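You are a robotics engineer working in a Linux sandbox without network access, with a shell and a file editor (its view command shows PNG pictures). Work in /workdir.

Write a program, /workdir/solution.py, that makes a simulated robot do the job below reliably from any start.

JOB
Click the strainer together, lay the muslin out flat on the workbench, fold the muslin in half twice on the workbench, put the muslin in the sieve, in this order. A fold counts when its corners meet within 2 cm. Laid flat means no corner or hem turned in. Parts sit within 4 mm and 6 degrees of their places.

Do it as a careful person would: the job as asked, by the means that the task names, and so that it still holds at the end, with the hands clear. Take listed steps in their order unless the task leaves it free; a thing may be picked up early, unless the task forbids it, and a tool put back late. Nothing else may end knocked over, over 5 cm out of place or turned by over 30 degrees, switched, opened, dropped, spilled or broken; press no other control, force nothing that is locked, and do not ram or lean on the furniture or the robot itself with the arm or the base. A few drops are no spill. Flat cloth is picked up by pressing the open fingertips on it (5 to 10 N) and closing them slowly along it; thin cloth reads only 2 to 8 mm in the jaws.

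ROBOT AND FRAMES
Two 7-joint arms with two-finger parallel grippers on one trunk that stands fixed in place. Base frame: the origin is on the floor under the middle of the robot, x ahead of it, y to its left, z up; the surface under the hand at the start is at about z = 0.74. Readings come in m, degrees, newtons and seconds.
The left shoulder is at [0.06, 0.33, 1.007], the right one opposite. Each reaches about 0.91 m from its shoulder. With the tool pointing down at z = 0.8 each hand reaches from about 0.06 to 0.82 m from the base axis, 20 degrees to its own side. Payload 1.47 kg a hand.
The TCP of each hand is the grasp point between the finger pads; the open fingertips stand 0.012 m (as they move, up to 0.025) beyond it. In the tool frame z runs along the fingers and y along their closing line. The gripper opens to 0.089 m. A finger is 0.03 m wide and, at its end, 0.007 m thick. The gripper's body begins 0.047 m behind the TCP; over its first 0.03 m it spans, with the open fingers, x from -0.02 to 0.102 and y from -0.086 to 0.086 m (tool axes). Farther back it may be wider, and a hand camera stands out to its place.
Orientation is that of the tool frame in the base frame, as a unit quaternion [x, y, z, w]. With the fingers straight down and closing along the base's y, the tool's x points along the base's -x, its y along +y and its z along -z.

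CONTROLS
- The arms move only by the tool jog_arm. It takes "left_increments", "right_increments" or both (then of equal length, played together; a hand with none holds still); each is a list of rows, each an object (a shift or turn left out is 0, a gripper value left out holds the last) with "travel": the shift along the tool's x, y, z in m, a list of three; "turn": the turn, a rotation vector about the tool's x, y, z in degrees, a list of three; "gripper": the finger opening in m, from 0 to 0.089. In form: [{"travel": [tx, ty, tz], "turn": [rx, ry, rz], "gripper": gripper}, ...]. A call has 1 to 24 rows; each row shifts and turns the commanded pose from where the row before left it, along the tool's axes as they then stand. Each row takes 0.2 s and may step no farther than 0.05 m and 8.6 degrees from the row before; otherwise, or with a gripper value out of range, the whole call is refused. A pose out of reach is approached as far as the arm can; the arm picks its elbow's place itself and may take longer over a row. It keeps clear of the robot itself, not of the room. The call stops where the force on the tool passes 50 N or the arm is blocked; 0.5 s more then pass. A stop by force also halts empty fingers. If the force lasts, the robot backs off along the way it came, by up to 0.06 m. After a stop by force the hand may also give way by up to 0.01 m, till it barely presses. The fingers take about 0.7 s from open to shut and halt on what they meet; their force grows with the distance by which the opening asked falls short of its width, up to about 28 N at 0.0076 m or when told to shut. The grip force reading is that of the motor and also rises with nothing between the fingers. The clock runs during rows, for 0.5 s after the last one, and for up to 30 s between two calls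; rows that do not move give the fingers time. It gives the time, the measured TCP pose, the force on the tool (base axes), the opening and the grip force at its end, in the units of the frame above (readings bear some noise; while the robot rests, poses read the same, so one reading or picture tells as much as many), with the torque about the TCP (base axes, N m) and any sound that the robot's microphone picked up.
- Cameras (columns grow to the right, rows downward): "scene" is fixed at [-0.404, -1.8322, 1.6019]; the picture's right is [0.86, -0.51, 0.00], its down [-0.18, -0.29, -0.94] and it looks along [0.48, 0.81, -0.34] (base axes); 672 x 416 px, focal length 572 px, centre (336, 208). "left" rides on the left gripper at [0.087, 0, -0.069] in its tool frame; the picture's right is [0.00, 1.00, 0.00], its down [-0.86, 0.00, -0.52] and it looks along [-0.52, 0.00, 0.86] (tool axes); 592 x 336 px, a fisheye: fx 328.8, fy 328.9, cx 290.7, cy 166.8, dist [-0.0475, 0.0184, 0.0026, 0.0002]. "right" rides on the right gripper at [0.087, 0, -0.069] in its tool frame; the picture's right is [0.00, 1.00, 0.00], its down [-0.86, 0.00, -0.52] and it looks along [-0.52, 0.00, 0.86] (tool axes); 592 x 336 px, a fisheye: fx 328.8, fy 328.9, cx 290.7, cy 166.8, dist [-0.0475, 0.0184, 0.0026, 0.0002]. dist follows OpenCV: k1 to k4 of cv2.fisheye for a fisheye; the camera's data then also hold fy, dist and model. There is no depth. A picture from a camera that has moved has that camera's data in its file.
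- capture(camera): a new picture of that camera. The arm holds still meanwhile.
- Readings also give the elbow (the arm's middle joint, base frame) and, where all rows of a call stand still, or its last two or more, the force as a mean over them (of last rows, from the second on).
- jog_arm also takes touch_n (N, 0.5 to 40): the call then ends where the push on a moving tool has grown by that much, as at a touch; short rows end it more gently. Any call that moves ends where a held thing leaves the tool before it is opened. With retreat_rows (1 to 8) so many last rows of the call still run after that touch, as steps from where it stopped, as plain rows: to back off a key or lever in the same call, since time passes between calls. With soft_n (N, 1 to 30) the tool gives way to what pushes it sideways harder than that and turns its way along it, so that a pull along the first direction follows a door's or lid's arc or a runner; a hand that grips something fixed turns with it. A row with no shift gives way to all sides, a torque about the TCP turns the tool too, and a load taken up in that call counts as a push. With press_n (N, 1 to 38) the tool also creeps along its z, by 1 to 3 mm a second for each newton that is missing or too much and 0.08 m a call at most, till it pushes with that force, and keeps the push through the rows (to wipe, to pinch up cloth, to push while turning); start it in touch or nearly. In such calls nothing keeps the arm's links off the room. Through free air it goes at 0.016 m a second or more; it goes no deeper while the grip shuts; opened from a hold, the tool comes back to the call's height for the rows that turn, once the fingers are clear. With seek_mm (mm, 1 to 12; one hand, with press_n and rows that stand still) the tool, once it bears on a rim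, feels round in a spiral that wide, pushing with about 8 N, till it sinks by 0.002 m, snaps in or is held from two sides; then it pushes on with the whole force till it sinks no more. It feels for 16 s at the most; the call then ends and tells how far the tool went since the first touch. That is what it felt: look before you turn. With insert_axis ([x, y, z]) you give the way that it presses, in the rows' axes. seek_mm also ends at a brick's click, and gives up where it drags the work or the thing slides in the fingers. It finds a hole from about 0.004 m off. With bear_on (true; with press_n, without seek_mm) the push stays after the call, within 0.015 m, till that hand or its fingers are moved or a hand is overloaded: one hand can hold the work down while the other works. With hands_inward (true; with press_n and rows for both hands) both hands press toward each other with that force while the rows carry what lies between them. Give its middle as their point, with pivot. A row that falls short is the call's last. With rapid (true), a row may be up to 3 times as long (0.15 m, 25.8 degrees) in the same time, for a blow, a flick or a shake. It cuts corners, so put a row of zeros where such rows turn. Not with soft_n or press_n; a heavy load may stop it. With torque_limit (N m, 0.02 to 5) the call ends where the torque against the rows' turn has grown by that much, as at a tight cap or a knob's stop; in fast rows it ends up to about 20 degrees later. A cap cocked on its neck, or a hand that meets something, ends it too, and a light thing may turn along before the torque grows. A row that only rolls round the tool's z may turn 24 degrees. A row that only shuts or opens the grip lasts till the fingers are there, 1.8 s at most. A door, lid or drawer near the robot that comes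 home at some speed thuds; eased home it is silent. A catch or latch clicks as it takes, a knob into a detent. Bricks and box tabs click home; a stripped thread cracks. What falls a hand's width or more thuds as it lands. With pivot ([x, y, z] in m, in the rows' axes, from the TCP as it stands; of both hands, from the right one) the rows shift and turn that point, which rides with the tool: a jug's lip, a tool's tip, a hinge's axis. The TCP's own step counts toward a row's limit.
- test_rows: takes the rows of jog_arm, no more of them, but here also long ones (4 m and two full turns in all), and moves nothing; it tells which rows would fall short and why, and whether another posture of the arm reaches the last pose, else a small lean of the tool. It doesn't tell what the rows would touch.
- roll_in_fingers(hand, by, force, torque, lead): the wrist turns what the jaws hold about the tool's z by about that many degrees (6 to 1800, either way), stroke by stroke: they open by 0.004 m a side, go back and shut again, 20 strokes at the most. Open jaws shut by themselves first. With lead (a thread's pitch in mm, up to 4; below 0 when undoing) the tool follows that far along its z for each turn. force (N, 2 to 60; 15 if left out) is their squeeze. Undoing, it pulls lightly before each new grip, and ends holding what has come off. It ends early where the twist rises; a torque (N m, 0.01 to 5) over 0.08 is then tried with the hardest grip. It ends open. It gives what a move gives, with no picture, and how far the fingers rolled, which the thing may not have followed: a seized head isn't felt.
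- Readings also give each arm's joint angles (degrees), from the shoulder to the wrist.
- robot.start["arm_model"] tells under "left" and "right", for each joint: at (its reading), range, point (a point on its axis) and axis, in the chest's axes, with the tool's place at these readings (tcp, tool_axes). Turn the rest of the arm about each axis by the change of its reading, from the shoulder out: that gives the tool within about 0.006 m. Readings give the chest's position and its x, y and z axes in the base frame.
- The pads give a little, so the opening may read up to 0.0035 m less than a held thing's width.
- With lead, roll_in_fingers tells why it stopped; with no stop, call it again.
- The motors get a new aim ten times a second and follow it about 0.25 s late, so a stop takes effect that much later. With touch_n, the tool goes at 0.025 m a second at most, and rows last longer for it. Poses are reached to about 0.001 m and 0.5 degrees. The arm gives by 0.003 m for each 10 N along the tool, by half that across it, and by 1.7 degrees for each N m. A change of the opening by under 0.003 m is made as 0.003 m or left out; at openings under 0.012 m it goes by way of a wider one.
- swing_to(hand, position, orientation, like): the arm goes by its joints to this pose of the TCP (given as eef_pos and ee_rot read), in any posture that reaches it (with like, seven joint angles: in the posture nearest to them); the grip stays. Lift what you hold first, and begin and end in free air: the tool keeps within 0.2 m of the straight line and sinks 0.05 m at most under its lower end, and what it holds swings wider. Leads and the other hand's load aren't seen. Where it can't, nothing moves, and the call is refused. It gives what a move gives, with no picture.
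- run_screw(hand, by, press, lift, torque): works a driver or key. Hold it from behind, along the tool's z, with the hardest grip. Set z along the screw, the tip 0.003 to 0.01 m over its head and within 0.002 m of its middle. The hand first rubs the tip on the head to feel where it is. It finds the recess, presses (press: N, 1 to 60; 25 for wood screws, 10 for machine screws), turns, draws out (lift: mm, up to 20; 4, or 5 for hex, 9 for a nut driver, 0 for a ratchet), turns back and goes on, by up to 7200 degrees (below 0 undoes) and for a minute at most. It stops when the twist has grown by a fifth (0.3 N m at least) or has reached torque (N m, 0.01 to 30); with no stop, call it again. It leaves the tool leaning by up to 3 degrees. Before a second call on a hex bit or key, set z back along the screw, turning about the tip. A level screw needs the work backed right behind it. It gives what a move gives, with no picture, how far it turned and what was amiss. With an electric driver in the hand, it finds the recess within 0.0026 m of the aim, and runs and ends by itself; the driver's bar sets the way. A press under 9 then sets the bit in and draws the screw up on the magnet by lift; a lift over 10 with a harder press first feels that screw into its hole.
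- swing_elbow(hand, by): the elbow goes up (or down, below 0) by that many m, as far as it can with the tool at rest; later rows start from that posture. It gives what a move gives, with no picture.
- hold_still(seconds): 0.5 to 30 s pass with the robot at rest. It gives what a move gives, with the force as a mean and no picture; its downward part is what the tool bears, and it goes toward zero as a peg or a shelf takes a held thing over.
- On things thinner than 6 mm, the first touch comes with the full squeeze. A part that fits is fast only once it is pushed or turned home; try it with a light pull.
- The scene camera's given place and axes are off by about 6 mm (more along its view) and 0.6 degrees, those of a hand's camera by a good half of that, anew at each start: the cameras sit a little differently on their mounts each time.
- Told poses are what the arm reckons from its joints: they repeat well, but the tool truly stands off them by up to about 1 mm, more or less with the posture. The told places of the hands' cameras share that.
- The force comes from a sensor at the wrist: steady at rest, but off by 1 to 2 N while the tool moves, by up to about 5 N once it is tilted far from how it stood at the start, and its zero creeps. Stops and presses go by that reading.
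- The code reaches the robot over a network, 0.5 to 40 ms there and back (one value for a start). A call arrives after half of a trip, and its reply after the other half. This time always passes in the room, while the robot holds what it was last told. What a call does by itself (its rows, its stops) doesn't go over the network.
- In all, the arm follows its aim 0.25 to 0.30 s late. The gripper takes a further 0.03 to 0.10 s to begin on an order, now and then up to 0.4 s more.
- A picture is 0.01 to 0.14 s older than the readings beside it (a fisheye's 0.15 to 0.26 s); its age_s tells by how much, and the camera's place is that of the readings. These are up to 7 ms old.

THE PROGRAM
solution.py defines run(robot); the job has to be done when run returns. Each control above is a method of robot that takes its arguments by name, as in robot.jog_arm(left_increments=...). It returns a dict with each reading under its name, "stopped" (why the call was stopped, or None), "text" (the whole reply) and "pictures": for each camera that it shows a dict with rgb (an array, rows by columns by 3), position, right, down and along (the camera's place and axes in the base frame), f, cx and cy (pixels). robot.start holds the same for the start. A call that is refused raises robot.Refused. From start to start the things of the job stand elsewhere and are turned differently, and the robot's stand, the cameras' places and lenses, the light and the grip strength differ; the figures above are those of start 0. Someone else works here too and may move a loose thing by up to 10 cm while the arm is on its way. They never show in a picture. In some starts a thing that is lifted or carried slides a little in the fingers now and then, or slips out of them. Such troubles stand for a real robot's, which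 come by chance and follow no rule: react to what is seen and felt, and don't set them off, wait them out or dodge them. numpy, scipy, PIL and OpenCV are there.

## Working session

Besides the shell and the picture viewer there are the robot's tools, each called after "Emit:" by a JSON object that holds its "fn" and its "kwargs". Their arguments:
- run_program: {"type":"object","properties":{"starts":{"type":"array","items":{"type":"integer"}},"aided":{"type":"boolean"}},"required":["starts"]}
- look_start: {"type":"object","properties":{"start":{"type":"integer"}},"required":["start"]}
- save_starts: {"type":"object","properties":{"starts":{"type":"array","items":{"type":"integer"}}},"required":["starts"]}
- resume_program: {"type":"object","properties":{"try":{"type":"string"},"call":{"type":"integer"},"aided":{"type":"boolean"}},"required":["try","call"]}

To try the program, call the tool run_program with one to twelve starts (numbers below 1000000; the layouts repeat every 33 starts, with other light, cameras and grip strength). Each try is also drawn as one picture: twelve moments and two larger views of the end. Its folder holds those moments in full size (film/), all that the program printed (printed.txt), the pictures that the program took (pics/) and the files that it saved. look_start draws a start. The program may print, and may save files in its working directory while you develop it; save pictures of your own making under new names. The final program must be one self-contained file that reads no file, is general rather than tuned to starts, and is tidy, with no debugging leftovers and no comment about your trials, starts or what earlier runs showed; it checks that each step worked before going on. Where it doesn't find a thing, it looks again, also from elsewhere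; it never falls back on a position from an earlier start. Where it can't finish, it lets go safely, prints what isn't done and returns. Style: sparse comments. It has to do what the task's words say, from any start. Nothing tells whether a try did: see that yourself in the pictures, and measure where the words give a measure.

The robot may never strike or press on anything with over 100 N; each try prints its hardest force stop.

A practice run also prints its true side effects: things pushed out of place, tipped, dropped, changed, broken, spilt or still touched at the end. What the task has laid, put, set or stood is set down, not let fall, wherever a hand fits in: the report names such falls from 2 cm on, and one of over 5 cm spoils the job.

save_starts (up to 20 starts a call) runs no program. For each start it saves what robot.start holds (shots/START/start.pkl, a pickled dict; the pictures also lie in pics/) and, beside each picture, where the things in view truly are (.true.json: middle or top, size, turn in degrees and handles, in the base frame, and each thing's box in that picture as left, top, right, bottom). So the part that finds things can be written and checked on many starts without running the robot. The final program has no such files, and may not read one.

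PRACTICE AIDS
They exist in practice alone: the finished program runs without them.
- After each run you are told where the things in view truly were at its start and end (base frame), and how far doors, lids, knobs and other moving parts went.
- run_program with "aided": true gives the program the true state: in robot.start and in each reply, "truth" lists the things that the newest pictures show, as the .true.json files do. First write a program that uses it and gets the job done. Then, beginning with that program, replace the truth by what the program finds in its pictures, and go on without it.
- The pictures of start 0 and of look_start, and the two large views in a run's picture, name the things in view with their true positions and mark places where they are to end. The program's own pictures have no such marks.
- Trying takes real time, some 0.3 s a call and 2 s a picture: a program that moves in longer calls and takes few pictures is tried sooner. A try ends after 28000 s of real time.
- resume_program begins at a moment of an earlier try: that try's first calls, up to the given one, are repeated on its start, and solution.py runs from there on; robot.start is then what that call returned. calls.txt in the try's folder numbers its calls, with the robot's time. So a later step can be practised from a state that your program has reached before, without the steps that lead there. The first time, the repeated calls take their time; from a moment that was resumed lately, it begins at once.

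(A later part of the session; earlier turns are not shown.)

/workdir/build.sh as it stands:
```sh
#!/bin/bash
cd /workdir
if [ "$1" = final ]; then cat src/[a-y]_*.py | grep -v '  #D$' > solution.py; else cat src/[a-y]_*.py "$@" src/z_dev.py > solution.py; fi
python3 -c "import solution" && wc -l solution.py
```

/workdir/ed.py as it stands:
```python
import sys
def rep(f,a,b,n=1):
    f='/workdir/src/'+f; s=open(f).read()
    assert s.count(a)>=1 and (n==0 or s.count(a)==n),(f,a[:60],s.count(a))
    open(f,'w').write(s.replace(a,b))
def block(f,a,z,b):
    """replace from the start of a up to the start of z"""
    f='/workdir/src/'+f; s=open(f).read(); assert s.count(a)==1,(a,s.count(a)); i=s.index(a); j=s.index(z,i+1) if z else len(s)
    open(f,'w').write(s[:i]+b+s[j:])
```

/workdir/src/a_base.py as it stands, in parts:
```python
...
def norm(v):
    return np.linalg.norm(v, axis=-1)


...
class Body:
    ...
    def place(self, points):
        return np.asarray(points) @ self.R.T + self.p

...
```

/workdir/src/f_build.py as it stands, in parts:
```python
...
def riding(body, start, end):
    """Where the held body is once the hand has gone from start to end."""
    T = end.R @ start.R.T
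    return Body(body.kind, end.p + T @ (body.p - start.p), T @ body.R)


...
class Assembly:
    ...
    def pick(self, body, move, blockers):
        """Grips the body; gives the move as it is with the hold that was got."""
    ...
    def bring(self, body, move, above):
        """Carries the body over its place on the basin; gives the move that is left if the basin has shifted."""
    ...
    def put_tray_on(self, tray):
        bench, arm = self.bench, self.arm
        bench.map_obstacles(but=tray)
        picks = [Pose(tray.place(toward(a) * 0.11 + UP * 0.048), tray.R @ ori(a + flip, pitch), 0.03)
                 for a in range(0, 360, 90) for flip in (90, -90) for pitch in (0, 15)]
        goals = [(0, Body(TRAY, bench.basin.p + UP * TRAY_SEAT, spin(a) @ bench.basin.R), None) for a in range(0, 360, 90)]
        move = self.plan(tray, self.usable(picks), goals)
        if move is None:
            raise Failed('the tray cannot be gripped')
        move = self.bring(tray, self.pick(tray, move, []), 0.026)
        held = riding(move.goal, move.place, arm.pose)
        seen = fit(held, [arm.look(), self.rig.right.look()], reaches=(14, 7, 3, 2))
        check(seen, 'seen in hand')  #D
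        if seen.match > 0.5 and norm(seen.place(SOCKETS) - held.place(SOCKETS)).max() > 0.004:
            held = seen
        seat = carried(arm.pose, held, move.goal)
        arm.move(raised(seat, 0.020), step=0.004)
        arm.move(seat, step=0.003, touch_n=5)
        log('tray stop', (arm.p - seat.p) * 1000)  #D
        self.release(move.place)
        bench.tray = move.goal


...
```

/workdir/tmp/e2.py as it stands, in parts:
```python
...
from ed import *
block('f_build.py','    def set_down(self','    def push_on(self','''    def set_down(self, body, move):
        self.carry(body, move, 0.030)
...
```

```bash
cd /workdir && cat src/g_cloth.py src/z_dev.py
```

```text
# ---------------------------------------------------------------- the muslin

# The fingertips' way through each fold: x, y and z from its end, then the roll and the yaw of the hand.
# The yaw keeps the loose corners of the second fold from sagging under.
FOLDS = [[(-0.255, 0, 0.050, -10, 0), (-0.203, 0, 0.104, 12, 0), (-0.147, 0, 0.136, 28, 0), (-0.100, 0, 0.114, 30, 0),
          (-0.052, 0, 0.079, 30, 0), (-0.015, 0, 0.040, 26, 0), (0.000, 0, 0.012, 20, 0)],
         [(-0.262, 0, 0.030, -15, 0), (-0.200, 0, 0.060, 18, 12), (-0.122, 0, 0.090, 28, 18), (-0.068, 0.004, 0.092, 28, 18),
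          (-0.031, 0.010, 0.068, 26, 15), (-0.013, 0.012, 0.035, 22, 10), (-0.002, 0.001, 0.012, 20, 0)]]
SHAPES = np.array([(1, 1), (1, 0.5), (0.5, 0.5)]) * SIDE
SPAN = 0.141
OVERHANGS = (0.007, 0.0095, 0.026)
Corner = namedtuple('Corner', 'p inward doubt')
Hem = namedtuple('Hem', 'start end askew doubt')


def fingers_at(point, R, opening=0.0):
    return Pose(np.asarray(point) - R[:, 2] * tip(opening), R, opening)


def edgewise(point, side, roll, opening=0.0, yaw=0):
    """The near fingertip at the point, the camera inward, the fingers pointing ahead for a roll below 0."""
    near_shoulder = max(0, point[1] * side - np.interp(point[0], [0.23, 0.28, 0.36], [0.130, 0.155, 0.25]))
    R = spin(yaw) @ turn([side * np.degrees(near_shoulder / WRIST), 0, 0]) @ ori(90 * side, 0, -roll * side)
    return fingers_at(point - R[:, 1] * side * opening / 2, R, opening)


class Sheet:
    """The muslin as it lies: its outline, and the least rectangle round that, with the long side first."""

    def __init__(self, mask):
        self.mask, self.depth, self.inside = mask, depth_in(mask), xyz(GRID[mask], BENCH)
        self.area = mask.sum() * CELL ** 2
        rim = max(cv2.findContours(np.uint8(mask), cv2.RETR_EXTERNAL, cv2.CHAIN_APPROX_NONE)[0], key=len)[:, 0]
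        self.rim = xyz(GRID[rim[:, 1], rim[:, 0]], BENCH)
        centre, size, yaw = cv2.minAreaRect(np.float32(self.rim[:, :2] * 1000))
        self.p, self.size = xyz(np.array(centre) / 1000, BENCH), np.sort(size)[::-1] / 1000
        self.yaw = wrap(yaw + 90 * (size[1] > size[0]), 180)
        self.box = lattice([-0.5, 0.5], [-0.5, 0.5], [0]) * xyz(self.size, 0) @ spin(self.yaw).T + self.p
        self.gaps = norm(self.box[:, None] - self.rim).min(1)

    def is_folded(self, times):
        """Whether it has the size of so many true folds, with every corner out."""
        excess = self.size - SHAPES[times]
        return -0.012 < excess.min() and excess.max() < 0.019 and self.gaps.max() < 0.018 and self.area > 0.9 * self.size.prod()

    def end(self, direction, y=None):
        """The middle of the far (1) or near (-1) hem, or its point at this y."""
        points = self.inside if y is None else self.inside[np.abs(self.inside[:, 1] - y) < 0.02]
        band = points[points[:, 0] * direction > (points[:, 0] * direction).max() - 0.04]
        inner = (band[:, 0] * direction).min() * direction
        return np.array([2 * band[:, 0].mean() - inner, np.percentile(band[:, 1], [2, 98]).mean(), BENCH])

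    @cached_property
    def corners(self):
        """The points of the outline that may be corners of the cloth."""
        shares = np.array([sample(cv2.filter2D(np.float32(self.mask), -1, disc(r) / disc(r).sum()), cell_of(self.rim))
                           for r in (0.02, 0.04, 0.07)])
        sharp = shares[:2].mean(0)
        found = []
        for i in np.argsort(sharp):
            if sharp[i] < 0.42 and all(norm(self.rim[i] - other.p) > 0.05 for other in found):
                near = self.inside[norm(self.inside - self.rim[i]) < 0.04]
                found.append(Corner(self.rim[i], unit(near.mean(0) - self.rim[i]), np.abs(shares[:, i] - 0.27).sum()))
        return found

    def hems(self):
        """The pairs of corners that may be the ends of one straight hem with the cloth on its left, the surest first."""
        found = []
        for a, b in permutations(self.corners, 2):
            length = norm(b.p - a.p)
            bulge = ((self.rim - a.p) @ np.cross(unit(b.p - a.p), UP)).max()
            bay = norm(np.linspace(a.p, b.p, 20)[:, None] - self.rim).min(1).max()
            if 0.19 < length < SIDE + 0.02 and bulge < 0.06:
                doubt = a.doubt + b.doubt + 3 * abs(length - SIDE) + 5 * max(bulge, bay) + (length < 0.27 or bulge > 0.03)
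                found.append(Hem(a, b, wrap(heading(b.p - a.p) + 90), doubt))
        return sorted(found, key=lambda hem: hem.doubt + 0.12 * (abs(hem.askew) > 55))

    def hold_near(self, point, R, opening):
        """The pose nearest to the point that has both fingertips on the cloth."""
        tips = np.outer([-1, 1], R[:, 1] * (opening / 2 + 0.003))
        room = sample(self.depth, cell_of(self.inside[:, None] + tips)).min(1)
        best = (norm(self.inside - point) + 100 * np.maximum(0.012 - opening / 12 - room, 0)).argmin()
        return fingers_at(self.inside[best] + R[:, 0] * np.clip(R[2, 0] / 15, -0.012, 0.012), R, opening)


class Muslin:
    """Spreads and folds the muslin in the middle of the bench, between the strainer and the board."""

    def __init__(self, rig, bench):
        self.rig, self.bench = rig, bench
        self.sides = {rig.left: 1, rig.right: -1}
        self.edge = bench.front
        left = bench.board.place(PLANK.points)[:, 1].min() - SIDE / 2 - 0.02
        self.middle = min(max(0, bench.side + 0.385), left)
        self.place = np.array([self.edge + 0.19, self.middle, BENCH])
        self.strainer = np.array([self.edge + 0.102, np.clip(self.middle - 0.36, bench.side + 0.07, bench.side + 0.115)])
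        self.last_seen = xyz(GRID[bench.heap].mean(0), BENCH) if bench.heap.any() else self.place
        self.folds, self.turned, self.covered = 0, 0.0, 0.0
        self.pulls, self.misses, self.one_layer = 0, 0, OPEN
        bench.heap[:] = False

    @property
    def overhang(self):
        return OVERHANGS[self.folds] + 0.003 * (self.misses % 3)

    def run(self):
        attempt(self.rig, self.place_strainer, 4)
        if not any(attempt(self.rig, self.advance, 5, self.place_strainer) for _ in range(16)):
            raise Failed('the muslin does not stay flat and folded')
        if self.covered < 0.55:
            raise Failed('the muslin lies bunched in the sieve')

    def advance(self):
        """Takes the next step from the state that the cloth is seen in; tells whether that was the last."""
        rig, side = self.rig, self.bench.side
        sheet = self.find()
        if sheet.rim[:, 0].min() < self.edge + 0.006:
            self.push(sheet, np.array([0.065, 0, 0]), 0)
            return False
        folds = next((n for n in range(self.folds, -1, -1) if sheet.is_folded(n)), None)
        log('STATE', folds); _S['N'] = _S.get('N', 0) + (folds is None); assert _S['N'] < _S.get('most', 9)  #D
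        self.folds = folds or 0
        if folds is None:
            self.spread(sheet)
        elif folds == 0:
            self.fold(self.line_up(sheet, self.middle), {rig.left: SPAN, rig.right: -SPAN})
        elif folds == 1:
            y = max(np.interp(self.edge, [0.28, 0.38], [-0.07, -0.16]), side + 0.345)
            self.fold(self.line_up(sheet, y), {rig.right: 0.003})
        else:
            self.strainer = np.array([max(self.edge + 0.125, 0.48), side + 0.125])
            self.place_strainer()
            self.transfer(self.line_up(self.find(), max(-0.05, side + 0.385)))
        return folds == 2

    def find_strainer(self):
        bench = self.bench
        self.rig.right.loosen()
        for shift, height in (0, 0.24), (0, 0.32), (0.15, 0.32):
            views = self.rig.right.look_round(bench.tray.p + [0, shift, 0], height, (-85, 85))
            if tray := find_square(TRAY, views, BENCH + TRAY_SEAT, 'xyw'):
                check(tray)  #D
                bench.tray, bench.basin = tray, Body(BASIN, xyz(tray.p, BENCH), tray.R)
                return views
        raise Failed('the strainer is not found')

    def place_strainer(self):
        goal = Body(TRAY, xyz(self.strainer, BENCH + TRAY_SEAT), np.eye(3))
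        park(self.rig.left)
        for _ in range(3):
            self.find_strainer()
            if norm(self.bench.tray.p - goal.p) < 0.012:
                return
            drag(self.rig.right, self.bench.tray, goal)
            self.bench.tray = goal
        raise Failed('the strainer is not where it was put')

    def look(self, target=None):
        """The muslin as both hands see it from above."""
        rig, bench = self.rig, self.bench
        target = self.place if target is None else target
        rig.glide({arm: arm.within_reach(raised(arm.pose, max(0, BENCH + 0.19 - arm.p[2]))) for arm in rig.arms})
        for arm in rig.arms:
            arm.loosen()
        rig.glide({arm: arm.within_reach(look_pose(target, 0.52, 90 * side, -16)) for arm, side in self.sides.items()})
        views = [rig.left.look(), rig.right.picture()]
        seen = agreed(top_views(views, 'cloth', BENCH + 0.002, [bench.tray, bench.basin, bench.board], 0.35)) > 0.5
        seen &= (cv2.dilate(bench.floor, disc(0.004)) < BENCH + 0.002) & (GRID > [bench.front + 0.002, bench.side]).all(-1)
        found = patches(seen, 0.025)
        if not found:
            raise Failed('the muslin is not seen')
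        sheet = Sheet(max(found, key=np.sum))
        self.turned = self.turned * bool(self.folds) + wrap(sheet.yaw - self.turned * bool(self.folds), 90)
        cloth('look', sheet.p[:2].round(3), sheet.size.round(3), 'yaw %.1f area %.3f' % (sheet.yaw, sheet.area / SIDE ** 2), (sheet.gaps * 1000).round())  #D
        return sheet

    def find(self):
        """Looks about till the muslin is well in view."""
        for target in self.last_seen, self.place + [0.15, -0.25, 0], self.place + [0.1, 0.1, 0]:
            with suppress(Failed):
                sheet = self.look(target)
                self.last_seen = self.place
                return sheet if norm(sheet.p - target) < 0.115 else self.look(sheet.p)
        raise Failed('the muslin is not found')

    def follow(self, steps, step=0.04, **options):
        """Moves the hands together through steps that give a pose for each."""
        return self.rig.go({arm: [poses[arm] for poses in steps] for arm in steps[0]}, step, **options)

    def lift(self, arms, by):
        self.follow([{arm: raised(arm.pose, by) for arm in arms}], 0.02)

    def check_held(self, arms):
        if min(arm.opening for arm in arms) < 0.001:
            raise Failed('the muslin is not in the fingers')

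    def touch_down(self, poses, force):
        """Brings the fingertips down on the cloth."""
        self.rig.glide({arm: arm.within_reach(raised(poses[arm], 0.16)) if arm in poses else arm.rest for arm in self.sides})
        self.follow([{arm: raised(pose, 0.04) for arm, pose in poses.items()}], 0.025)
        self.follow([{arm: raised(pose, 0.014) for arm, pose in poses.items()}], 0.005, touch_n=4)
        for arm, pose in poses.items():
            arm.move(raised(pose, -0.008), step=0.002, touch_n=force)
            if arm.p[2] > pose.p[2] + 0.016:
                raise Failed('the fingers did not come down on the muslin')

    def slide(self, poses, *stops, by=0.0, force=3):
        """Slides the cloth over the bench under the fingertips; each stop gives a shift for each hand."""
        self.touch_down(poses, 1.5)
        steps = [np.zeros((len(poses), 3))] * 4
        for stop in np.array(stops):
            steps.extend(np.linspace(steps[-1], stop, 3 + int(max(norm(stop - steps[-1]).max() / 0.012, abs(by) / 5)))[1:])
        angles = np.r_[0, 0, 0, np.linspace(0, by, len(steps) - 3)]
        self.rig.play({arm: [Pose(arm.p + shifts[i], spin(angle) @ arm.R) for shifts, angle in zip(steps, angles)]
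                       for i, arm in enumerate(poses)}, press_n=force)
        self.turned += by
        self.lift(poses, 0.06)

    def palms(self, x, y, shift):
        """Both hands side by side on the cloth, leaning as far as the reach needs."""
        poses = {}
        for arm, side in self.sides.items():
            for pitch in 0, 12, -12, 24:
                pose = poses[arm] = fingers_at((x, y + side * 0.112, BENCH), ori(180, pitch), 0.06)
                if arm.reaches(raised(pose, 0.06), raised(pose._replace(p=pose.p + shift), 0.06)):
                    break
        return poses

    def push(self, sheet, shift, by):
        """Shifts the cloth and turns it about its middle, keeping it flat."""
        if sheet.size[1] > 0.25 and sheet.area > 0.88 * sheet.size.prod():
            poses = self.palms(sheet.p[0] + 0.09 * np.sign(shift[0]), sheet.p[1], shift)
            return self.slide(poses, [shift + (spin(by) - np.eye(3)) @ (pose.p - sheet.p) for pose in poses.values()], by=by)
        arm = self.rig.right
        yaw = arm.outward(sheet.p) - by / 2
        yaw += wrap(sheet.yaw + 90 - yaw, 180 if sheet.size[0] > 0.25 else 90)
        self.slide({arm: sheet.hold_near(sheet.inside.mean(0), ori(yaw), OPEN)}, [shift], by=by * 1.04)

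    def on_corner(self, arm, sheet, corner, opening, pitches):
        """A cost and a pose with both fingertips on the corner and the hand's camera over the cloth."""
        options = []
        for twist, pitch in lattice(range(-60, 61, 20), pitches):
            pose = sheet.hold_near(corner.p, ori(heading(-corner.inward) + twist, pitch), opening)
            options.append((self.bench.tightness(raised(pose, 0.012)) / 800 + (abs(twist) + 2 * abs(pitch)) / 600, pose))
        options.sort(key=lambda option: option[0])
        usable = ((cost + corner.doubt, pose) for cost, pose in options if arm.reaches(pose, raised(pose, 0.06)))
        return next(usable, (np.inf, None))

    def spread(self, sheet):
        """Hangs the cloth out by the two ends of a hem if one shows; otherwise draws it open."""
        self.bench.map_obstacles()
        log('corners', [((c.p[:2] * 1000).round().astype(int).tolist(), round(heading(c.inward)), round(c.doubt, 2)) for c in sheet.corners])  #D
        for hem in sheet.hems():
            log('hem', hem.start.p, hem.end.p, hem.askew, hem.doubt)  #D
            if hem.doubt > 0.75 and self.pulls < 3:
                break
            if hem.doubt < 0.75 and abs(hem.askew) < 55:
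                if not self.draw_to_edge(hem):
                    break
                self.scoop({arm: self.middle + side * SPAN for arm, side in self.sides.items()})
                return self.hang_and_lay(0, 0.05)
            ends = sorted(hem[:2], key=lambda corner: -corner.p[1])
            poses = {arm: self.on_corner(arm, sheet, corner, 0.05, [0])[1] for arm, corner in zip(self.sides, ends)}
            if all(poses.values()):
                self.pinch(poses)
                return self.hang_and_lay(20, -0.02)
        self.pull_out(sheet)

    def draw_to_edge(self, hem):
        """Slides the hem just over the front edge, if the hands have room for that."""
        middles = np.linspace((hem.start.p + hem.end.p) / 2, (self.edge - self.overhang, self.middle, BENCH), 8)
        now, *_, goal = stages = [Body(None, p, spin(a)) for p, a in zip(middles, np.linspace(hem.askew, 0, 8))]
        poses = {}
        for arm, side in self.sides.items():
            for span, pitch in lattice([0.12, 0.105, 0.09, 0.07], [0, 12, 24]):
                R = turn([0, -pitch, 0]) @ ori(hem.askew + 225 - 45 * side)
                poses[arm] = fingers_at(now.place([0.038, side * span, 0]), R)
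                way = [carried(raised(poses[arm], 0.012), now, stage) for stage in stages]
                if max(map(self.bench.tightness, way)) < 100 and arm.reaches(raised(poses[arm], 0.06)):
                    break
            else:
                return False
        self.slide(poses, [carried(pose, now, goal).p - pose.p for pose in poses.values()], by=-hem.askew)
        return True

    def pull_out(self, sheet):
        """Draws the cloth by one corner across the bench, round the strainer."""
        goals = [self.place + [-0.05, 0.14, 0], self.place + [-0.05, -0.14, 0], xyz(self.strainer + [0.24, 0.04], BENCH)]
        options = []
        for corner, arm in product(sheet.corners, self.rig.arms):
            cost, pose = self.on_corner(arm, sheet, corner, 0, (0, 12, -12, -20, 24, 36))
            for goal in goals:
                if pose and norm(goal - corner.p) > 0.1 and norm((goal - arm.shoulder)[:2]) < 0.74:
                    ahead = unit(goal - sheet.p) @ unit(corner.p - sheet.p)
                    options.append((cost - 0.5 * ahead - norm(goal - sheet.p), arm, pose, goal))
        if not options:
            raise Failed('no corner of the muslin can be reached')
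        _, arm, pose, goal = min(options, key=lambda option: option[0])
        right, left = sorted([pose.p, goal], key=lambda p: p[1])
        clear = np.array([right[0], self.strainer[1] + 0.21, BENCH])
        stops = [clear, goal] if right[1] < clear[1] < left[1] else [goal]
        self.pulls += 1
        self.slide({arm: pose}, *[[xyz(stop - pose.p, 0)] for stop in stops], force=5)

    def pinch(self, poses):
        self.touch_down(poses, 3)
        closing = np.r_[1, 1, np.linspace(1, 0, 13), 0, 0]
        self.rig.play({arm: [arm.pose._replace(opening=pose.opening * c) for c in closing] for arm, pose in poses.items()},
                      press_n=7)
        self.check_held(poses)

    def hang_and_lay(self, splay, end):
        """Lifts the cloth by the held corners, draws it taut and lays it down from the far hem on."""
        rig = self.rig

        def hands(x, z, roll=0, opening=0.0):
            points = {arm: (self.edge + x, self.middle + side * half, BENCH + z) for arm, side in self.sides.items()}
            return {arm: edgewise(points[arm], side, roll, yaw=splay * side)._replace(opening=opening)
                    for arm, side in self.sides.items()}

        self.pulls = 0
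        half = min(norm(rig.left.p - rig.right.p) / 2, SPAN - splay / 1500)
        self.follow([{arm: Pose(arm.p + [0.03, 0, 0.04], arm.R) for arm in rig.arms}], 0.02)
        rig.glide(hands(0.20, 0.17), 0.025)
        rig.glide(hands(0.25, 0.35), 0.025)
        half = 0.16
        self.follow([hands(0.25, 0.35)], 0.0015, touch_n=2)
        half = (rig.left.p[1] - rig.right.p[1]) / 2 - 0.003
        log('taut', half), snap()  #D
        far = min(0.45, 0.77 - splay / 1000 - self.edge)
        way = [hands(far, 0.335, -24), hands(far - 0.07, 0.27, -24), hands(0.11, 0.05, -15), hands(end, 0.006, -15)]
        try:
            self.follow(way, 0.018)
        except Failed:
            # Cloth that hangs from one hand is still laid out rather than dropped in a heap.
            self.follow([poses for poses in way[:-1] if poses[rig.left].p[2] < rig.left.p[2] - 0.02] + way[-1:], 0.018)
        self.follow([hands(end, 0.006, -15, 0.04)] * 4 + [hands(end - 0.02, 0.02, -15, 0.04), hands(end - 0.02, 0.08, 0, 0.04)], 0.015)

    def line_up(self, sheet, y):
        """Brings the hem to be folded, or at last the four corners, just over the front edge."""
        for slack in np.linspace(0.004, 0.007, 7):
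            by = (0, 90, 225)[self.folds] - self.turned
            centre = sheet.p if self.folds == 2 or abs(by) > 15 else sheet.end(1) - toward(-by) * SIDE / 2
            shift = np.array([self.edge + SIDE / (8 ** 0.5 if self.folds == 2 else 2) - self.overhang, y, BENCH]) - centre
            log('line up', shift, by)  #D
            if abs(by) > 15:
                shift = self.place + [0.015 if self.folds < 2 else -0.04, 0, 0] - centre
            elif abs(shift[0]) + abs(np.radians(by)) * (0.08, 0.04, 0.02)[self.folds] < slack and abs(shift[1]) < 0.02:
                return sheet
            self.push(sheet, shift, by)
            sheet = self.look()
            if abs(sheet.area / SHAPES[self.folds].prod() - 1) > 0.25:
                raise Failed('the muslin has lost its shape')
        raise Failed('the muslin does not line up with the edge')

    def scoop(self, places):
        """Gets one finger under what hangs over the edge, lifts it level and shuts the other finger on it."""
        def hands(x, z, opening=0.085):
            return {arm: edgewise((self.edge + x, y, BENCH + z), self.sides[arm], -33, opening) for arm, y in places.items()}

        for arm in self.sides:
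            arm.unwind()
        _S['robot'].capture(camera='scene'), cloth('before scoop')  #D
        for arm, pose in hands(-0.012, 0.14).items():
            arm.swing_to(pose)
        low = np.interp(self.edge, [0.24, 0.27], [-0.026, -0.032])
        self.follow([hands(-0.02 - self.overhang / 2, 0), hands(-0.016, low + 0.005), hands(-0.002, low)], 0.02)
        steps = [hands(-0.002, z) for z in np.r_[np.linspace(low, 0.004, 9), 0.004]]
        steps += [hands(0.003, 0.004, opening) for opening in np.r_[0.085, np.linspace(0.085, 0, 12), 0, 0]]
        self.rig.play({arm: [poses[arm] for poses in steps] for arm in places})
        snap('right', 'scene')  #D
        self.misses += 1
        self.check_held(places)
        thickness = min(arm.opening for arm in places)
        if not self.folds:
            self.one_layer = min(self.one_layer, thickness)
        elif thickness < self.one_layer + 0.00015 * self.folds ** 2:
            raise Failed('not every layer of the muslin is in the fingers')
        self.misses = 0

    def fold(self, sheet, spans):
        """Takes the near hem over onto the far one; the spans are the hands' distances from its middle."""
        def hand(arm, x, y, z, roll, yaw):
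            # Two hands keep the hem taut, and the left one leads a little against the bias of the weave.
            point = ends[arm] + [x, y, z] + np.array([0.004, 0.0025, 0.065 * z]) * self.sides[arm] * (len(spans) - 1)
            poses = [edgewise(point, self.sides[arm], less, yaw=yaw) for less in range(roll, -17, -2)]
            return next(filter(arm.reaches, poses), poses[0])

        def hands(*step, opening=0.0):
            return {arm: hand(arm, *step)._replace(opening=opening) for arm in spans}

        ends = {arm: sheet.end(1, sheet.end(1)[1] + span) for arm, span in spans.items()}
        for end in ends.values():
            overhang = self.edge + SIDE - end[0]
            end[0] -= overhang + 0.012
        log('fold', list(ends.values()))  #D
        self.scoop({arm: sheet.end(-1)[1] + span for arm, span in spans.items()})
        path = FOLDS[self.folds]
        self.follow([hands(*step) for step in path], 0.015)
        snap('right', 'scene')  #D
        self.check_held(spans)
        self.folds += 1
        gap = max(arm.opening for arm in spans) / 2 + 0.014
        self.follow([hands(*step, opening=gap) for step in [path[-1]] * 4 + [(0.03, 0, 0.016, 20, 0), (0.03, 0, 0.05, 20, 0)]], 0.01)
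        self.follow([hands(-0.02, 0, 0.12, 0, 0, opening=gap)], 0.03)

    def transfer(self, sheet):
        """Lifts the folded cloth by its four corners and lays it along the diagonal of the sieve."""
        empty = self.look_in_sieve()
        arm, tray = self.rig.right, self.bench.tray
        R = spin(wrap(tray.yaw, 90) - 45)

        def over_bench(x, z):
            return edgewise((self.edge + x, y, BENCH + z), -1, -37)

        def over_sieve(along, z, roll):
            return fingers_at(tray.p + R @ [along - 0.010, 0, MESH + z], R @ ori(-90, 0, roll))

        y = sheet.box[sheet.box[:, 0].argmin(), 1]
        self.scoop({arm: y})
        arm.move(over_bench(0.01, 0.06), over_bench(0.09, 0.22), over_bench(0.18, 0.35),
                 over_sieve(0.135, 0.255, -35), over_sieve(0.115, 0.196, -35), over_sieve(0.056, 0.127, -42),
                 over_sieve(-0.023, 0.059, -42), over_sieve(-0.058, 0.025, -33), step=0.02)
        snap('right', 'scene')  #D
        self.check_held([arm])
        arm.grip(0.025)
        arm.move(Pose(arm.p - arm.R[:, 2] * 0.08, arm.R), step=0.015)
        self.covered = np.mean(self.look_in_sieve() > empty + 0.04)
        log('covered', self.covered), cloth('sieve')  #D
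        if self.covered < 0.15:
            raise Failed('the muslin is not in the sieve')

    def look_in_sieve(self):
        """How yellow each spot of the sieve is; the cloth is more so than the mesh."""
        views, tray = self.find_strainer(), self.bench.tray
        spots = tray.p + lattice(*[np.linspace(-0.1, 0.1, 51)] * 2, [MESH]) @ spin(wrap(tray.yaw, 90)).T
        return sample(np.fmin.reduce(top_views(views, 'yellow', spots[0, 2])), cell_of(spots))




# ================= dev hooks
import pickle as _pk, time as _tm, traceback as _tb
np.set_printoptions(precision=4, suppress=True, linewidth=250, legacy='1.25')
_S = {'t': 0, 'truth': [], 'n': 0, 'calls': 0, 'all': {}}
_print = print
def log(*a):
    with open('log.txt', 'a') as f: _print('%6.1f #%d' % (_S['t'], _S['calls']), *a, file=f)
def print(*a): _print(*a); log('PRINT', *a)
_NAMES = {'basin': 'catch basin', 'tray': 'mesh tray', 'leg': 'stand leg', 'plug': 'drain plug'}
def check(b, *a):
    T = [t for t in _S['truth'] if t['name'] == _NAMES[b.kind.name]]
    if not T: return log('CHECK', b.kind.name, b.centre, 'tilt %.0f m %.2f' % (b.tilt, b.match), *a)
    t = min(T, key=lambda t: norm(t['centre'] - b.centre))
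    log('CHECK', b.kind.name, b.centre.round(3), 'err', ((b.centre - t['centre']) * 1000).round(1), 'tilt %.0f/%d' % (b.tilt, t['tilt']), 'yaw %.1f' % wrap(b.yaw - t['yaw'], 90) if b.kind in (TRAY, BASIN) else '', 'm %.2f' % b.match, *a)
def snap(*cams):
    for c in cams or ('scene',): _S['robot'].capture(camera=c)
    cloth('snap')
def true(name): return [t for t in _S['truth'] if t['name'] == name]
def cloth(*a):
    for m in _S['truth']:
        if m['name'] == 'muslin':
            c = np.array(m['own_corners']); log('CLOTH', *a, (c * 1000).round().astype(int).tolist(), 'top', m['top_z'], 'open', m['lies_open'], 'sides', (norm(c - np.roll(c, -1, 0)) * 1000).round().astype(int)); return c
MODEL = {'left': {'at': [122.15, -31.5, -97.94, 101.9, -32.36, 75.69, -148.24], 'range': [[-175.0, 175.0], [-116.0, 118.0], [-175.0, 175.0], [-3.0, 181.0], [-175.0, 175.0], [-95.0, 178.0], [-175.0, 175.0]], 'point': [[0.06, 0.33, 0.0], [0.06, 0.33, 0.0], [0.1415, 0.4596, 0.2498], [0.1888, 0.4372, 0.246], [0.5066, 0.2894, 0.2251], [0.5066, 0.2894, 0.2251], [0.5714, 0.2495, 0.1282]], 'axis': [[0.0, 0.0, -1.0], [0.8467, -0.5321, 0.0], [-0.278, -0.4424, -0.8527], [0.3325, 0.7885, -0.5175], [-0.8245, 0.5094, 0.2464], [0.5259, 0.8505, 0.0016], [-0.0015, -0.0009, 1.0]], 'slides': [False, False, False, False, False, False, False], 'tcp': [0.5717, 0.2497, -0.0216], 'tool_axes': [[-1.0, -0.0004, -0.0015], [-0.0004, 1.0, 0.0009], [0.0015, 0.0009, -1.0]]}, 'right': {'at': [82.83, -23.05, -51.71, 124.88, -18.96, 70.91, -140.16], 'range': [[-175.0, 175.0], [-116.0, 118.0], [-175.0, 175.0], [-3.0, 181.0], [-175.0, 175.0], [-95.0, 178.0], [-175.0, 175.0]], 'point': [[0.06, -0.33, 0.0], [0.06, -0.33, 0.0], [0.0457, -0.4438, 0.2696], [0.0903, -0.4193, 0.2823], [0.3732, -0.2157, 0.2395], [0.3732, -0.2157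, 0.2395], [0.4315, -0.167, 0.1425]], 'axis': [[0.0, 0.0, 1.0], [-0.9922, 0.1249, 0.0], [-0.0489, -0.3884, 0.9202], [-0.5246, 0.794, 0.3073], [0.7252, 0.6058, -0.3272], [-0.6411, 0.7675, 0.0002], [-0.0003, 0.0, -1.0]], 'slides': [False, False, False, False, False, False, False], 'tcp': [0.4315, -0.167, -0.0073], 'tool_axes': [[-1.0, -0.0005, 0.0003], [-0.0005, 1.0, 0.0001], [-0.0003, 0.0, -1.0]]}}
class _Spy:
    def __init__(s, robot):
        _S['robot'] = s; s.r = robot; s.start = dict(robot.start); s.Refused = robot.Refused; s.last = dict(robot.start)
        if 'arm_model' not in s.start: s.start.update(s.hold_still(seconds=0.5), arm_model=MODEL)
    def __getattr__(s, name):
        def f(**k):
            r = getattr(s.r, name)(**k); _S['calls'] += 1
            s.last.update(r); _S['t'] = s.last['time']
            if r.get('truth'): _S['truth'] = r['truth']; _S['all'].update({t['name']: t for t in r['truth']})
            extra = [l[:150] for l in r['text'].split('\n') if not l.startswith(('time', 'left_', 'right_', 'chest', 'right joints', 'left joints', 'truth', 'taken', 'stops so far', 'head pan')) and 'as much as was asked' not in l]
            if name in ('jog_arm', 'swing_to'):
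                for h in HANDS:
                    if h + '_increments' in k or k.get('hand') == h:
                        log('   .', h[0], np.array(r[h + '_eef_pos']), np.round(r[h + '_joint angles']).astype(int), 'F', r[h + '_contact_force'], 'g', r[h + '_opening'], r[h + '_grip_force'], {a: b for a, b in k.items() if a[-2:] in ('_n', 'mm')} or '')
            if extra: log('!!', extra)
            if name == 'capture':
                _S['n'] += 1; _pk.dump((r['pictures'][k['camera']], {a: b for a, b in s.last.items() if a != 'pictures'}), open('cap_%03d_%s.pkl' % (_S['calls'], k['camera']), 'wb'))
            return r
        return f
_run = run
def run(robot):
    t = _tm.time()
    try: _run(_Spy(robot))
    except Exception as e: log(_tb.format_exc()); _print('EXC', repr(e))
    log('END wall %.0f cpu %.0f' % (_tm.time() - t, _tm.process_time()))
```

```bash
cd /workdir && python3 - <<'E'
from ed import *
rep('f_build.py', """        move = self.bring(tray, self.pick(tray, move, []), 0.026)
""", """        move = self.bring(tray, self.pick(tray, move, []), 0.026)
        if norm(move.place.p - move.pick.p) > 0.008:
            move = self.bring(riding(move.goal, move.place, move.pick), move, 0.036)
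""")
E
./build.sh; cat src/b_view.py src/c_find.py
```

```text
1964 solution.py
# ---------------------------------------------------------------- seeing

def ramp(x, low, high):
    return np.clip((x - low) / (high - low), 0, 1).astype(np.float32)


def sample(image, uv, outside=0.0):
    flat = np.reshape(uv, (-1, 2))
    values = ndimage.map_coordinates(image, [flat[:, 1], flat[:, 0]], order=1, cval=outside)
    return values.reshape(np.shape(uv)[:-1])


def fill_hull(image, points, value):
    hull = cv2.convexHull(np.round(np.clip(points, -4000, 4000) * 16).astype(np.int32))
    cv2.fillConvexPoly(image, hull, value, shift=4)


class Camera:
    """What has been learnt about a hand camera: its offset on the mount and how it renders the wood."""

    def __init__(self):
        self.offset = np.zeros(6)
        self.wood = None


class View:
    """A fisheye picture with its camera and the hand that took it."""

    def __init__(self, picture, camera, tcp, tool, opening):
        self.rgb = np.asarray(picture['rgb'], np.float32)
        self.camera, self.tcp, self.tool, self.opening = camera, tcp, tool, opening
        self.told = np.array(picture['position'], float), np.array([picture[k] for k in ('right', 'down', 'along')]).T
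        self.f = np.array([picture['f'], picture['fy']])
        self.c = np.array([picture['cx'], picture['cy']])
        self.lens = np.r_[np.array(picture['dist'])[::-1], 1]
        if camera.wood is None:
            camera.wood = self.wood_tint()

    def pose(self):
        p, R = self.told
        return p + R @ self.camera.offset[:3], R @ turn(self.camera.offset[3:])

    def project(self, points):
        p, R = self.pose()
        q = (np.asarray(points, float) - p) @ R
        r = np.maximum(norm(q[..., :2]), 1e-9)
        angle = np.minimum(np.arctan2(r, q[..., 2]), 1.6)
        return q[..., :2] * (angle * np.polyval(self.lens, angle ** 2) / r)[..., None] * self.f + self.c

    @cached_property
    def clear(self):
        """1 where the fingers do not hide the scene."""
        mask = np.zeros(self.rgb.shape[:2], np.float32)
        mask[2:-2, 2:-2] = 1
        inner, end = self.opening / 2 - 0.004, tip(self.opening)
        for side in (-1, 1):
            finger = np.r_[lattice([-0.017, 0.017], [side * inner, side * (inner + 0.015)], [end + 0.004]),
                           lattice([-0.019, 0.019], [side * inner, side * (inner + 0.030)], [end - 0.060])]
            fill_hull(mask, self.project(finger @ self.tool.T + self.tcp), 0)
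        return mask

    @cached_property
    def tint(self):
        """Blue against red, and green against both."""
        r, g, b = np.moveaxis(np.log(cv2.GaussianBlur(self.rgb, (0, 0), 0.7) + 6), 2, 0)
        return b - r, g - (r + b) / 2

    def wood_tint(self):
        pale, green = self.tint
        warm = (pale < -0.55) & (green > 0) & (green < 0.2) & (self.rgb[..., 0] > np.median(self.rgb[..., 0]))
        return np.median(pale[warm]), np.median(green[warm])

    @cached_property
    def pale(self):
        return self.tint[0] - self.camera.wood[0]

    @cached_property
    def greenish(self):
        return self.tint[1] - self.camera.wood[1]

    @cached_property
    def blue(self):
        return ramp(self.pale, 0.5, 1.3) * ramp(self.rgb[..., 2], 4, 14)

    @cached_property
    def green(self):
        return ramp(self.greenish + self.pale / 2, 0.15, 0.65) * ramp(self.greenish, 0.0, 0.12)

    @cached_property
    def red(self):
        return ramp(-self.greenish - self.pale / 2, 0.10, 0.60)

    @cached_property
    def light(self):
        return cv2.GaussianBlur(self.rgb[..., 2], (0, 0), 0.7) / np.float32(np.percentile(self.rgb[..., 0], 75))

    @cached_property
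    def white(self):
        return ramp(self.pale, 0, 0.9) * ramp(self.light, 0.1, 0.4) * ramp(-self.pale, -1.6, -1.1)

    @cached_property
    def plastic(self):
        return ramp(self.pale, 0.35, 0.70) * ramp(self.light, 0.3, 0.6) * ramp(-self.pale, -1.45, -1.15)

    @cached_property
    def tan(self):
        return ramp(self.pale, -0.1, 0.5)

    @cached_property
    def cloth(self):
        return ramp(self.pale + 2 * self.greenish, 0.15, 0.50)

    @cached_property
    def yellow(self):
        return self.greenish - self.pale / 2

    @cached_property
    def tone(self):
        return np.log(self.rgb[..., 1] + 6)

    @cached_property
    def detail(self):
        """The blue channel without its soft shadows."""
        level = np.log(cv2.GaussianBlur(self.rgb[..., 2], (0, 0), 0.8) + 10) + self.pale / 2
        return level - cv2.GaussianBlur(level, (0, 0), 3)

    def visible(self, blockers=()):
        mask = self.clear.copy()
        for body in blockers:
            for piece in body.kind.pieces:
                points = body.place(piece)
                fill_hull(mask, self.project(((points[:, None] + points[::1 + len(points) // 9]) / 2).reshape(-1, 3)), 0)
        return cv2.erode(mask, np.ones((5, 5))) if blockers else mask

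    def outline(self, body):
        """Points on the body's silhouette, in its own frame, and their outward normals in the picture."""
        eye, axes = self.pose()
        facing = turn(swing(axes[:, 2], unit(body.centre - eye))) @ axes

        def flat(points):
            q = (body.place(points) - eye) @ facing
            return q[:, :2] / np.maximum(q[:, 2:], 0.01) * self.f[0]

        rings = [p[cv2.convexHull(flat(p).astype(np.float32), returnPoints=False)[:, 0]] for p in body.kind.pieces]
        hulls = [flat(ring) for ring in rings]
        points, tangents = [], []
        for ring, hull in zip(rings, hulls):
            ends = np.cumsum(norm(np.roll(hull, -1, 0) - hull))
            at = np.interp(np.arange(0.5, ends[-1], max(2.0, ends[-1] / 160)), np.r_[0, ends], np.arange(len(ends) + 1))
            along = (np.roll(ring, -1, 0) - ring)[at.astype(int)]
            on = ring[at.astype(int)] + along * (at % 1)[:, None]
            keep = np.ones(len(on), bool)
            for other in hulls:
                if other is not hull:
                    out = unit(np.roll(other, -1, 0) - other)[:, ::-1] * [1, -1]
                    keep &= ((flat(on)[:, None] - other) * out).sum(2).max(1) > 1.0
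            points.append(on[keep])
            tangents.append(unit(along[keep]))
        points, tangents = np.concatenate(points), np.concatenate(tangents)
        along = self.project(body.place(points + tangents * 1e-4)) - self.project(body.place(points))
        return points, unit(along)[:, ::-1] * [1, -1]


def find_edges(view, colour, visible, uv, normals, reach):
    """Along each normal: how far off the colour ends, how clearly, and whether that is in sight."""
    steps = np.arange(-reach - 4, reach + 4.1, 0.5)
    line = uv[:, None] + normals[:, None] * steps[:, None]

    def slope(image, width):
        return ndimage.gaussian_filter1d(sample(image, line), width, axis=1, order=1, mode='nearest')

    fall = np.maximum(-slope(getattr(view, colour), 3.0) * 9, 0)
    sharp = norm(np.stack([slope(view.rgb[..., k], 1.3) for k in range(3)], -1)) * np.minimum(fall, 0.5)
    best = (sharp * np.exp(-0.5 * (steps / reach) ** 2))[:, 7:-7].argmax(1) + 7
    rows = np.arange(len(uv))
    a, b, c = (sharp[rows, best + k] for k in (-1, 0, 1))
    offset = steps[best] + 0.5 * np.clip((c - a) / np.maximum(4 * b - 2 * a - 2 * c, 1e-6), -1, 1)
    near = np.abs(steps - offset[:, None] / 2) < np.abs(offset[:, None]) / 2 + 3
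    return offset, fall[rows, best], (sample(visible, line) > 0.99).all(1, where=near)


def fit(body, views, freedom='xyzuvw', reaches=(10, 5, 2.5, 2), blockers=(), calibrate=False):
    """Moves the body (x, y, z: shifts; u, v, w: turns) till its silhouette lies on the edges in all views."""
    scale = np.array([0.001, 0.001, 0.001, 1, 1, 1])
    free = ['xyzuvw'.index(k) for k in freedom] + list(range(6, 13 if calibrate else 7))
    stiffness = np.array([0.05] * 6 + [4, 0.5, 0.5, 0.5, 5, 5, 5])[free]
    masks = [view.visible(blockers) for view in views]
    camera = views[0].camera
    for reach in reaches:
        pairs, weights, seen = [], [], 0
        for view, mask in zip(views, masks):
            points, normals = view.outline(body)
            uv = view.project(body.place(points))
            offset, strength, shown = find_edges(view, body.kind.colour, mask, uv, normals, reach)
            good = shown & (strength > 0.08)
            seen += shown.sum()
            pairs.append((view, points[good], normals[good], (uv + normals * offset[:, None])[good]))
            weights.extend(np.minimum(strength[good] / 0.4, 1))
        if len(weights) < 12:
            return Body(body.kind, body.p, body.R)

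        def misfit(x):
            camera.offset = x[7:] * scale
            moved = body.moved(x[:3] * 0.001, x[3:6])
            return np.concatenate([((v.project(moved.place(p)) - e) * n).sum(1) for v, p, n, e in pairs]) + x[6]

        x = np.r_[np.zeros(7), camera.offset / scale]
        errors = misfit(x)
        J = np.array([misfit(x + np.eye(13)[k] * 0.01) - errors for k in free]).T / 0.01
        for _ in range(6):
            w = weights / np.hypot(1, errors / (reach / 3))
            x[free] -= np.linalg.lstsq(np.r_[J * w[:, None], np.diag(stiffness)],
                                       np.r_[errors * w, x[free] * stiffness], rcond=None)[0]
            errors = misfit(x)
        body = body.moved(x[:3] * 0.001, x[3:6])
        body.match = (np.abs(errors) < 1.2).sum() / seen
    return body


CELL = 0.002
CORNER = np.array([0.10, -0.80])
GRID = np.moveaxis(np.mgrid[:460, :860], 0, -1) * CELL + CORNER


def cell_of(points):
    """Column and row of places on the bench in the maps."""
    return ((np.asarray(points)[..., :2] - CORNER) / CELL)[..., ::-1]


def disc(radius):
    n = 2 * round(radius / CELL) + 1
    return cv2.getStructuringElement(cv2.MORPH_ELLIPSE, (n, n))


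def top_views(views, colour, z, blockers=(), flattest=0.5):
    """Each view's colour as a map of the plane at height z; nan where it is not seen."""
    maps = []
    points = xyz(GRID[::4, ::4] + 1.5 * CELL, z)
    for view in views:
        uv = np.dstack([view.project(points), unit(view.pose()[0] - points)[..., 2]]).astype(np.float32)
        u, v, steep = cv2.split(cv2.resize(uv, GRID.shape[1::-1]))
        shown = (cv2.remap(view.visible(blockers), u, v, cv2.INTER_LINEAR) > 0.99) & (steep > flattest)
        maps.append(np.where(shown, cv2.remap(getattr(view, colour), u, v, cv2.INTER_LINEAR), np.nan))
    return np.array(maps, np.float32)


def agreed(maps, least=1, unseen=0.0):
    """The lowest value among the views, so that glare and things at other heights drop out."""
    return np.where(np.isfinite(maps).sum(0) >= least, np.fmin.reduce(maps), np.float32(unseen))


def depth_in(mask):
    return cv2.distanceTransform(np.uint8(mask), cv2.DIST_L2, 5) * CELL


def patches(mask, radius):
    """The parts of the mask that have room for a disc of this radius, parted at their necks."""
    mask = ndimage.binary_fill_holes(cv2.morphologyEx(np.uint8(mask), cv2.MORPH_CLOSE, disc(0.004)))
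    cores, count = ndimage.label(depth_in(mask) > radius)
    distance, nearest = ndimage.distance_transform_edt(cores == 0, CELL, return_indices=True)
    owner = cores[tuple(nearest)] * mask * (distance < radius + 0.08)
    return [ndimage.binary_propagation(cores == i, mask=owner == i) for i in range(1, count + 1)]


def peaks(score, floor, apart, most):
    score, found = score.copy(), []
    while len(found) < most and score.max() > floor:
        found.append(GRID[np.unravel_index(score.argmax(), score.shape)])
        score[norm(GRID - found[-1]) < apart] = floor
    return found


def match_pattern(maps, pattern, yaws, penalty=0.0):
    """Score, yaw and place at which the maps best show the pattern's (high, low) pairs of regions."""
    count = np.isfinite(maps[:, ::2, ::2]).sum(0)
    seen, known = np.float32(np.nansum(maps[:, ::2, ::2], 0) / np.maximum(count, 1)), np.float32(count > 0)
    offsets = xyz(np.moveaxis(np.mgrid[-62:63, -62:63], 0, -1) * 2 * CELL, 0)
    tries = []
    for yaw in yaws:
        score = -penalty
        for pair in pattern(offsets @ spin(yaw)):
            high, low, n_high, n_low = (cv2.filter2D(image, -1, region / region.sum(), borderType=cv2.BORDER_CONSTANT)
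                                        for image in (seen, known) for region in pair)
            score = score + high * n_low - low * n_high
        tries.append((score.max(), yaw, GRID[::2, ::2][np.unravel_index(score.argmax(), score.shape)]))
    return max(tries)


def find_square(kind, views, foot, freedom, blockers=()):
    """The basin or the tray, standing at about the given height."""
    def pattern(q):
        out = np.abs(q).max(-1)
        return [(np.abs(out - 0.106) < 0.008, np.abs(out - 0.126) < 0.008)]

    maps = top_views(views, kind.colour, foot + kind.length - 0.004, blockers)
    score, yaw, xy = match_pattern(maps, pattern, range(-45, 45, 5))
    body = fit(Body(kind, xyz(xy, foot), spin(yaw)), views, freedom, (14, 8, 4, 2.5, 2), blockers)
    return body if score > 0.12 and body.match > 0.2 else None


def follow(basin, before, after, blockers):
    """Where the basin has gone between two pictures from one place, going by the look of its rim."""
    side = lattice(np.arange(0.101, 0.116, 0.0015), np.arange(-0.11, 0.11, 0.005), [BASIN.length])
    rim = np.concatenate([side @ spin(a) for a in range(0, 360, 90)])
    wanted = sample(before.detail, before.project(basin.place(rim)))
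    visible = after.visible(blockers)

    def rated(body):
        uv = after.project(body.place(rim))
        shown = sample(visible, uv) > 0.99
        likeness = unit(wanted[shown]) @ unit(sample(after.detail, uv[shown]))
        return Body(BASIN, body.p, body.R, likeness * min(1, shown.mean() / 0.3))

    def climb(body):
        for step in (0.002, 0.002, 0.001, 0.001, 0.0005, 0.0003):
            moves = lattice(*[[-step, 0, step]] * 3)
            body = max((rated(body.moved(xyz(m, 0), UP * m[2] * 500)) for m in moves), key=lambda b: b.match)
        return body

    starts = [basin]
    if rough := find_square(BASIN, [after], BENCH, 'xyw', blockers):
        rough = Body(BASIN, rough.p, spin(basin.yaw + wrap(rough.yaw - basin.yaw, 90)))
        shifts = lattice(np.arange(-4, 5, 2), np.arange(-24, 25, 2), [0]) / 1000
        starts.append(max((rated(rough.moved(rough.R @ shift)) for shift in shifts), key=lambda b: b.match))
    best = max(map(climb, starts), key=lambda b: b.match)
    return best if best.match > 0.45 else None


def find_board(views, tray, basin):
    """The board near the tray; whatever is much paler than wood is left out."""
    def pattern(q):
        out = (np.abs(q) - PLANK.points[-1])[..., :2].max(-1)
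        ring = norm(q[:, :, None] - RINGS).min(-1)
        return [(np.abs(out + 0.008) < 0.007, np.abs(out - 0.008) < 0.007), ((ring > 0.019) & (ring < 0.026), ring < 0.017)]

    maps = top_views(views, 'tan', BOARD + 0.003, [tray, basin])
    away = ramp(norm(GRID[::2, ::2] - tray.p[:2]), 0.2, 1.2)
    score, yaw, xy = match_pattern(np.where(maps < 0.99, maps, np.nan), pattern, range(-60, 61, 3), away)
    return fit(Body(PLANK, xyz(xy, BENCH), spin(yaw)), views, 'xyw', (5, 2.5), [tray, basin]) if score > 0.15 else None


def find_rim(views, axis, within, span, blockers):
    """Where the bench ends along x (axis 0) or y (axis 1): the straight edge that all views put in one place."""
    steps = 0
    for colour in ('tone', 'pale'):
        maps = np.moveaxis(top_views(views, colour, BENCH, blockers), 1 + axis, 1)
        across = CORNER[1 - axis] + CELL * np.arange(maps.shape[2])
        maps = maps[:, :, (across > span[0]) & (across < span[1])]
        steps = steps + np.abs(ndimage.gaussian_filter(maps, (0, 1, 6), (0, 1, 0), truncate=2.5))
    seen = np.isfinite(steps).sum(0) > 1
    score = np.sqrt(np.minimum(agreed(steps, 2), 0.2)).sum(1) / (seen.sum(1) + 10)
    along = CORNER[axis] + CELL * np.arange(len(score))
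    i = np.where((along > within[0]) & (along < within[1]), score, 0).argmax()
    a, b, c = score[i - 1:i + 2] ** 2
    if b < 0.01:
        raise Failed('the edge of the workbench is not seen')
    log('rim', np.round(score[i], 2), np.round(np.where((along > within[0]) & (along < within[1]) & (abs(along - along[i]) > 0.008), score, 0).max(), 2))  #D
    return along[i] + CELL * np.clip((c - a) / max(4 * b - 2 * a - 2 * c, 1e-9), -1, 1)


def coverage(body, views, blockers):
    """How well the body's colour fills its silhouette and stops there."""
    scores = []
    for view in views:
        inside = np.zeros(view.rgb.shape[:2], np.uint8)
        for piece in body.kind.pieces:
            fill_hull(inside, view.project(body.place(piece)), 1)
        shown = view.visible(blockers) > 0
        if (shown & (inside > 0)).sum() > max(60, 0.7 * inside.sum()):
            colour = view.plastic if body.kind is LEG else view.red
            width = 2 * round(0.008 * view.f[0] / norm(view.pose()[0] - body.centre)) + 3
            around = cv2.dilate(inside, np.ones((width, width))) > cv2.dilate(inside, np.ones((3, 3)))
            scores.append(colour[shown & (inside > 0)].mean() - colour[shown & around].sum() / inside.sum())
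    return np.mean(scores) if scores else 0.0


def resting(kind, xy, tilt, direction, support):
    R = turn(np.cross(UP, toward(direction)) * tilt)
    return Body(kind, xyz(xy[:2] - R[:2, 2] * kind.length / 2, support - (kind.points @ R[2]).min()), R)


def best_fit(guesses, views, blockers):
    """The guess that fits best when slid about on its support; its match then includes the coverage."""
    bodies = [fit(guess, views, 'xyw' if guess.tilt > 1 else 'xy', (8, 4, 2), blockers) for guess in guesses]
    for body in bodies:
        body.match += coverage(body, views, blockers)
    return max(bodies, key=lambda body: body.match)


def find_parts(kind, views, blockers, floor):
    """All loose legs or plugs that the views show, the surest first."""
    def apart(a, b):
        first, second = (part.place(np.linspace(0, UP * kind.length, 12)) for part in (a, b))
        return norm(first[:, None] - second).min() > 0.014

    found, low = [], np.float32(cv2.dilate(floor, disc(0.02)) < BENCH + 0.04)
    for z in (BENCH + 0.078, BENCH + 0.018) if kind is LEG else (BENCH + 0.018,):
        seen = agreed(top_views(views, 'plastic' if kind is LEG else 'red', z, blockers), 2)
        smooth = cv2.GaussianBlur(seen, (0, 0), 2.5)
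        labels = ndimage.label(smooth > 0.1)[0]
        score = (smooth - 1.5 * cv2.GaussianBlur(seen, (0, 0), 14)) * low
        for xy in peaks(score, 0.12, 0.03, 30):
            blob = GRID[labels == sample(labels, np.round(cell_of(xy)))]
            if np.ptp(blob, axis=0).max() > 0.2 or any(norm(xyz(xy, z) - other.centre) < 0.025 for other in found):
                continue
            if kind is PLUG:
                attitudes = [(tilt, a) for tilt in kind.rests for a in range(0, 360 if tilt else 1, 60)]
            elif z > BENCH + 0.05:
                attitudes = [(0, 0)]
            else:
                xy = blob.mean(0)
                along = heading(np.linalg.svd(blob - xy, full_matrices=False)[2][0])
                attitudes = [(90, along), (90, along + 180)]
            support = min(sample(floor, cell_of(xy)), BOARD)
            body = best_fit([resting(kind, xy, *attitude, support) for attitude in attitudes], views, blockers)
            if body.match > (0.55 if body.tilt < 1 else 0.85) and sample(low, cell_of(body.centre)):
                found.append(body)
    found.sort(key=lambda body: -body.match)
    return [a for i, a in enumerate(found) if all(apart(a, b) for b in found[:i])]


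def refit_part(part, views, blockers, supports):
    """The part as close views show it, or None if it is no longer there."""
    kind, xy, along = part.kind, part.centre, heading(part.axis)
    if kind is PLUG:
        attitudes = [(tilt, along + a) for tilt in kind.rests for a in range(0, 360 if tilt else 1, 45)]
    else:
        attitudes = [(0, 0)] if part.tilt < 30 else [(90, along), (90, along + 180)]
    best = best_fit([resting(kind, xy, *a, z) for a in attitudes for z in supports], views, blockers)
    best = best_fit([best], views, blockers)
    free = fit(best, views, 'xyzuvw' if best.tilt > 1 else 'xyz', (8, 4, 2), blockers)
    free.match += coverage(free, views, blockers)
    log('refit', best.centre, round(best.tilt), round(best.match, 2), 'free', free.centre, round(free.tilt), round(free.match, 2))  #D
    best = free if free.match > best.match + 0.25 else best
    return best if best.match > 0.55 else None
```

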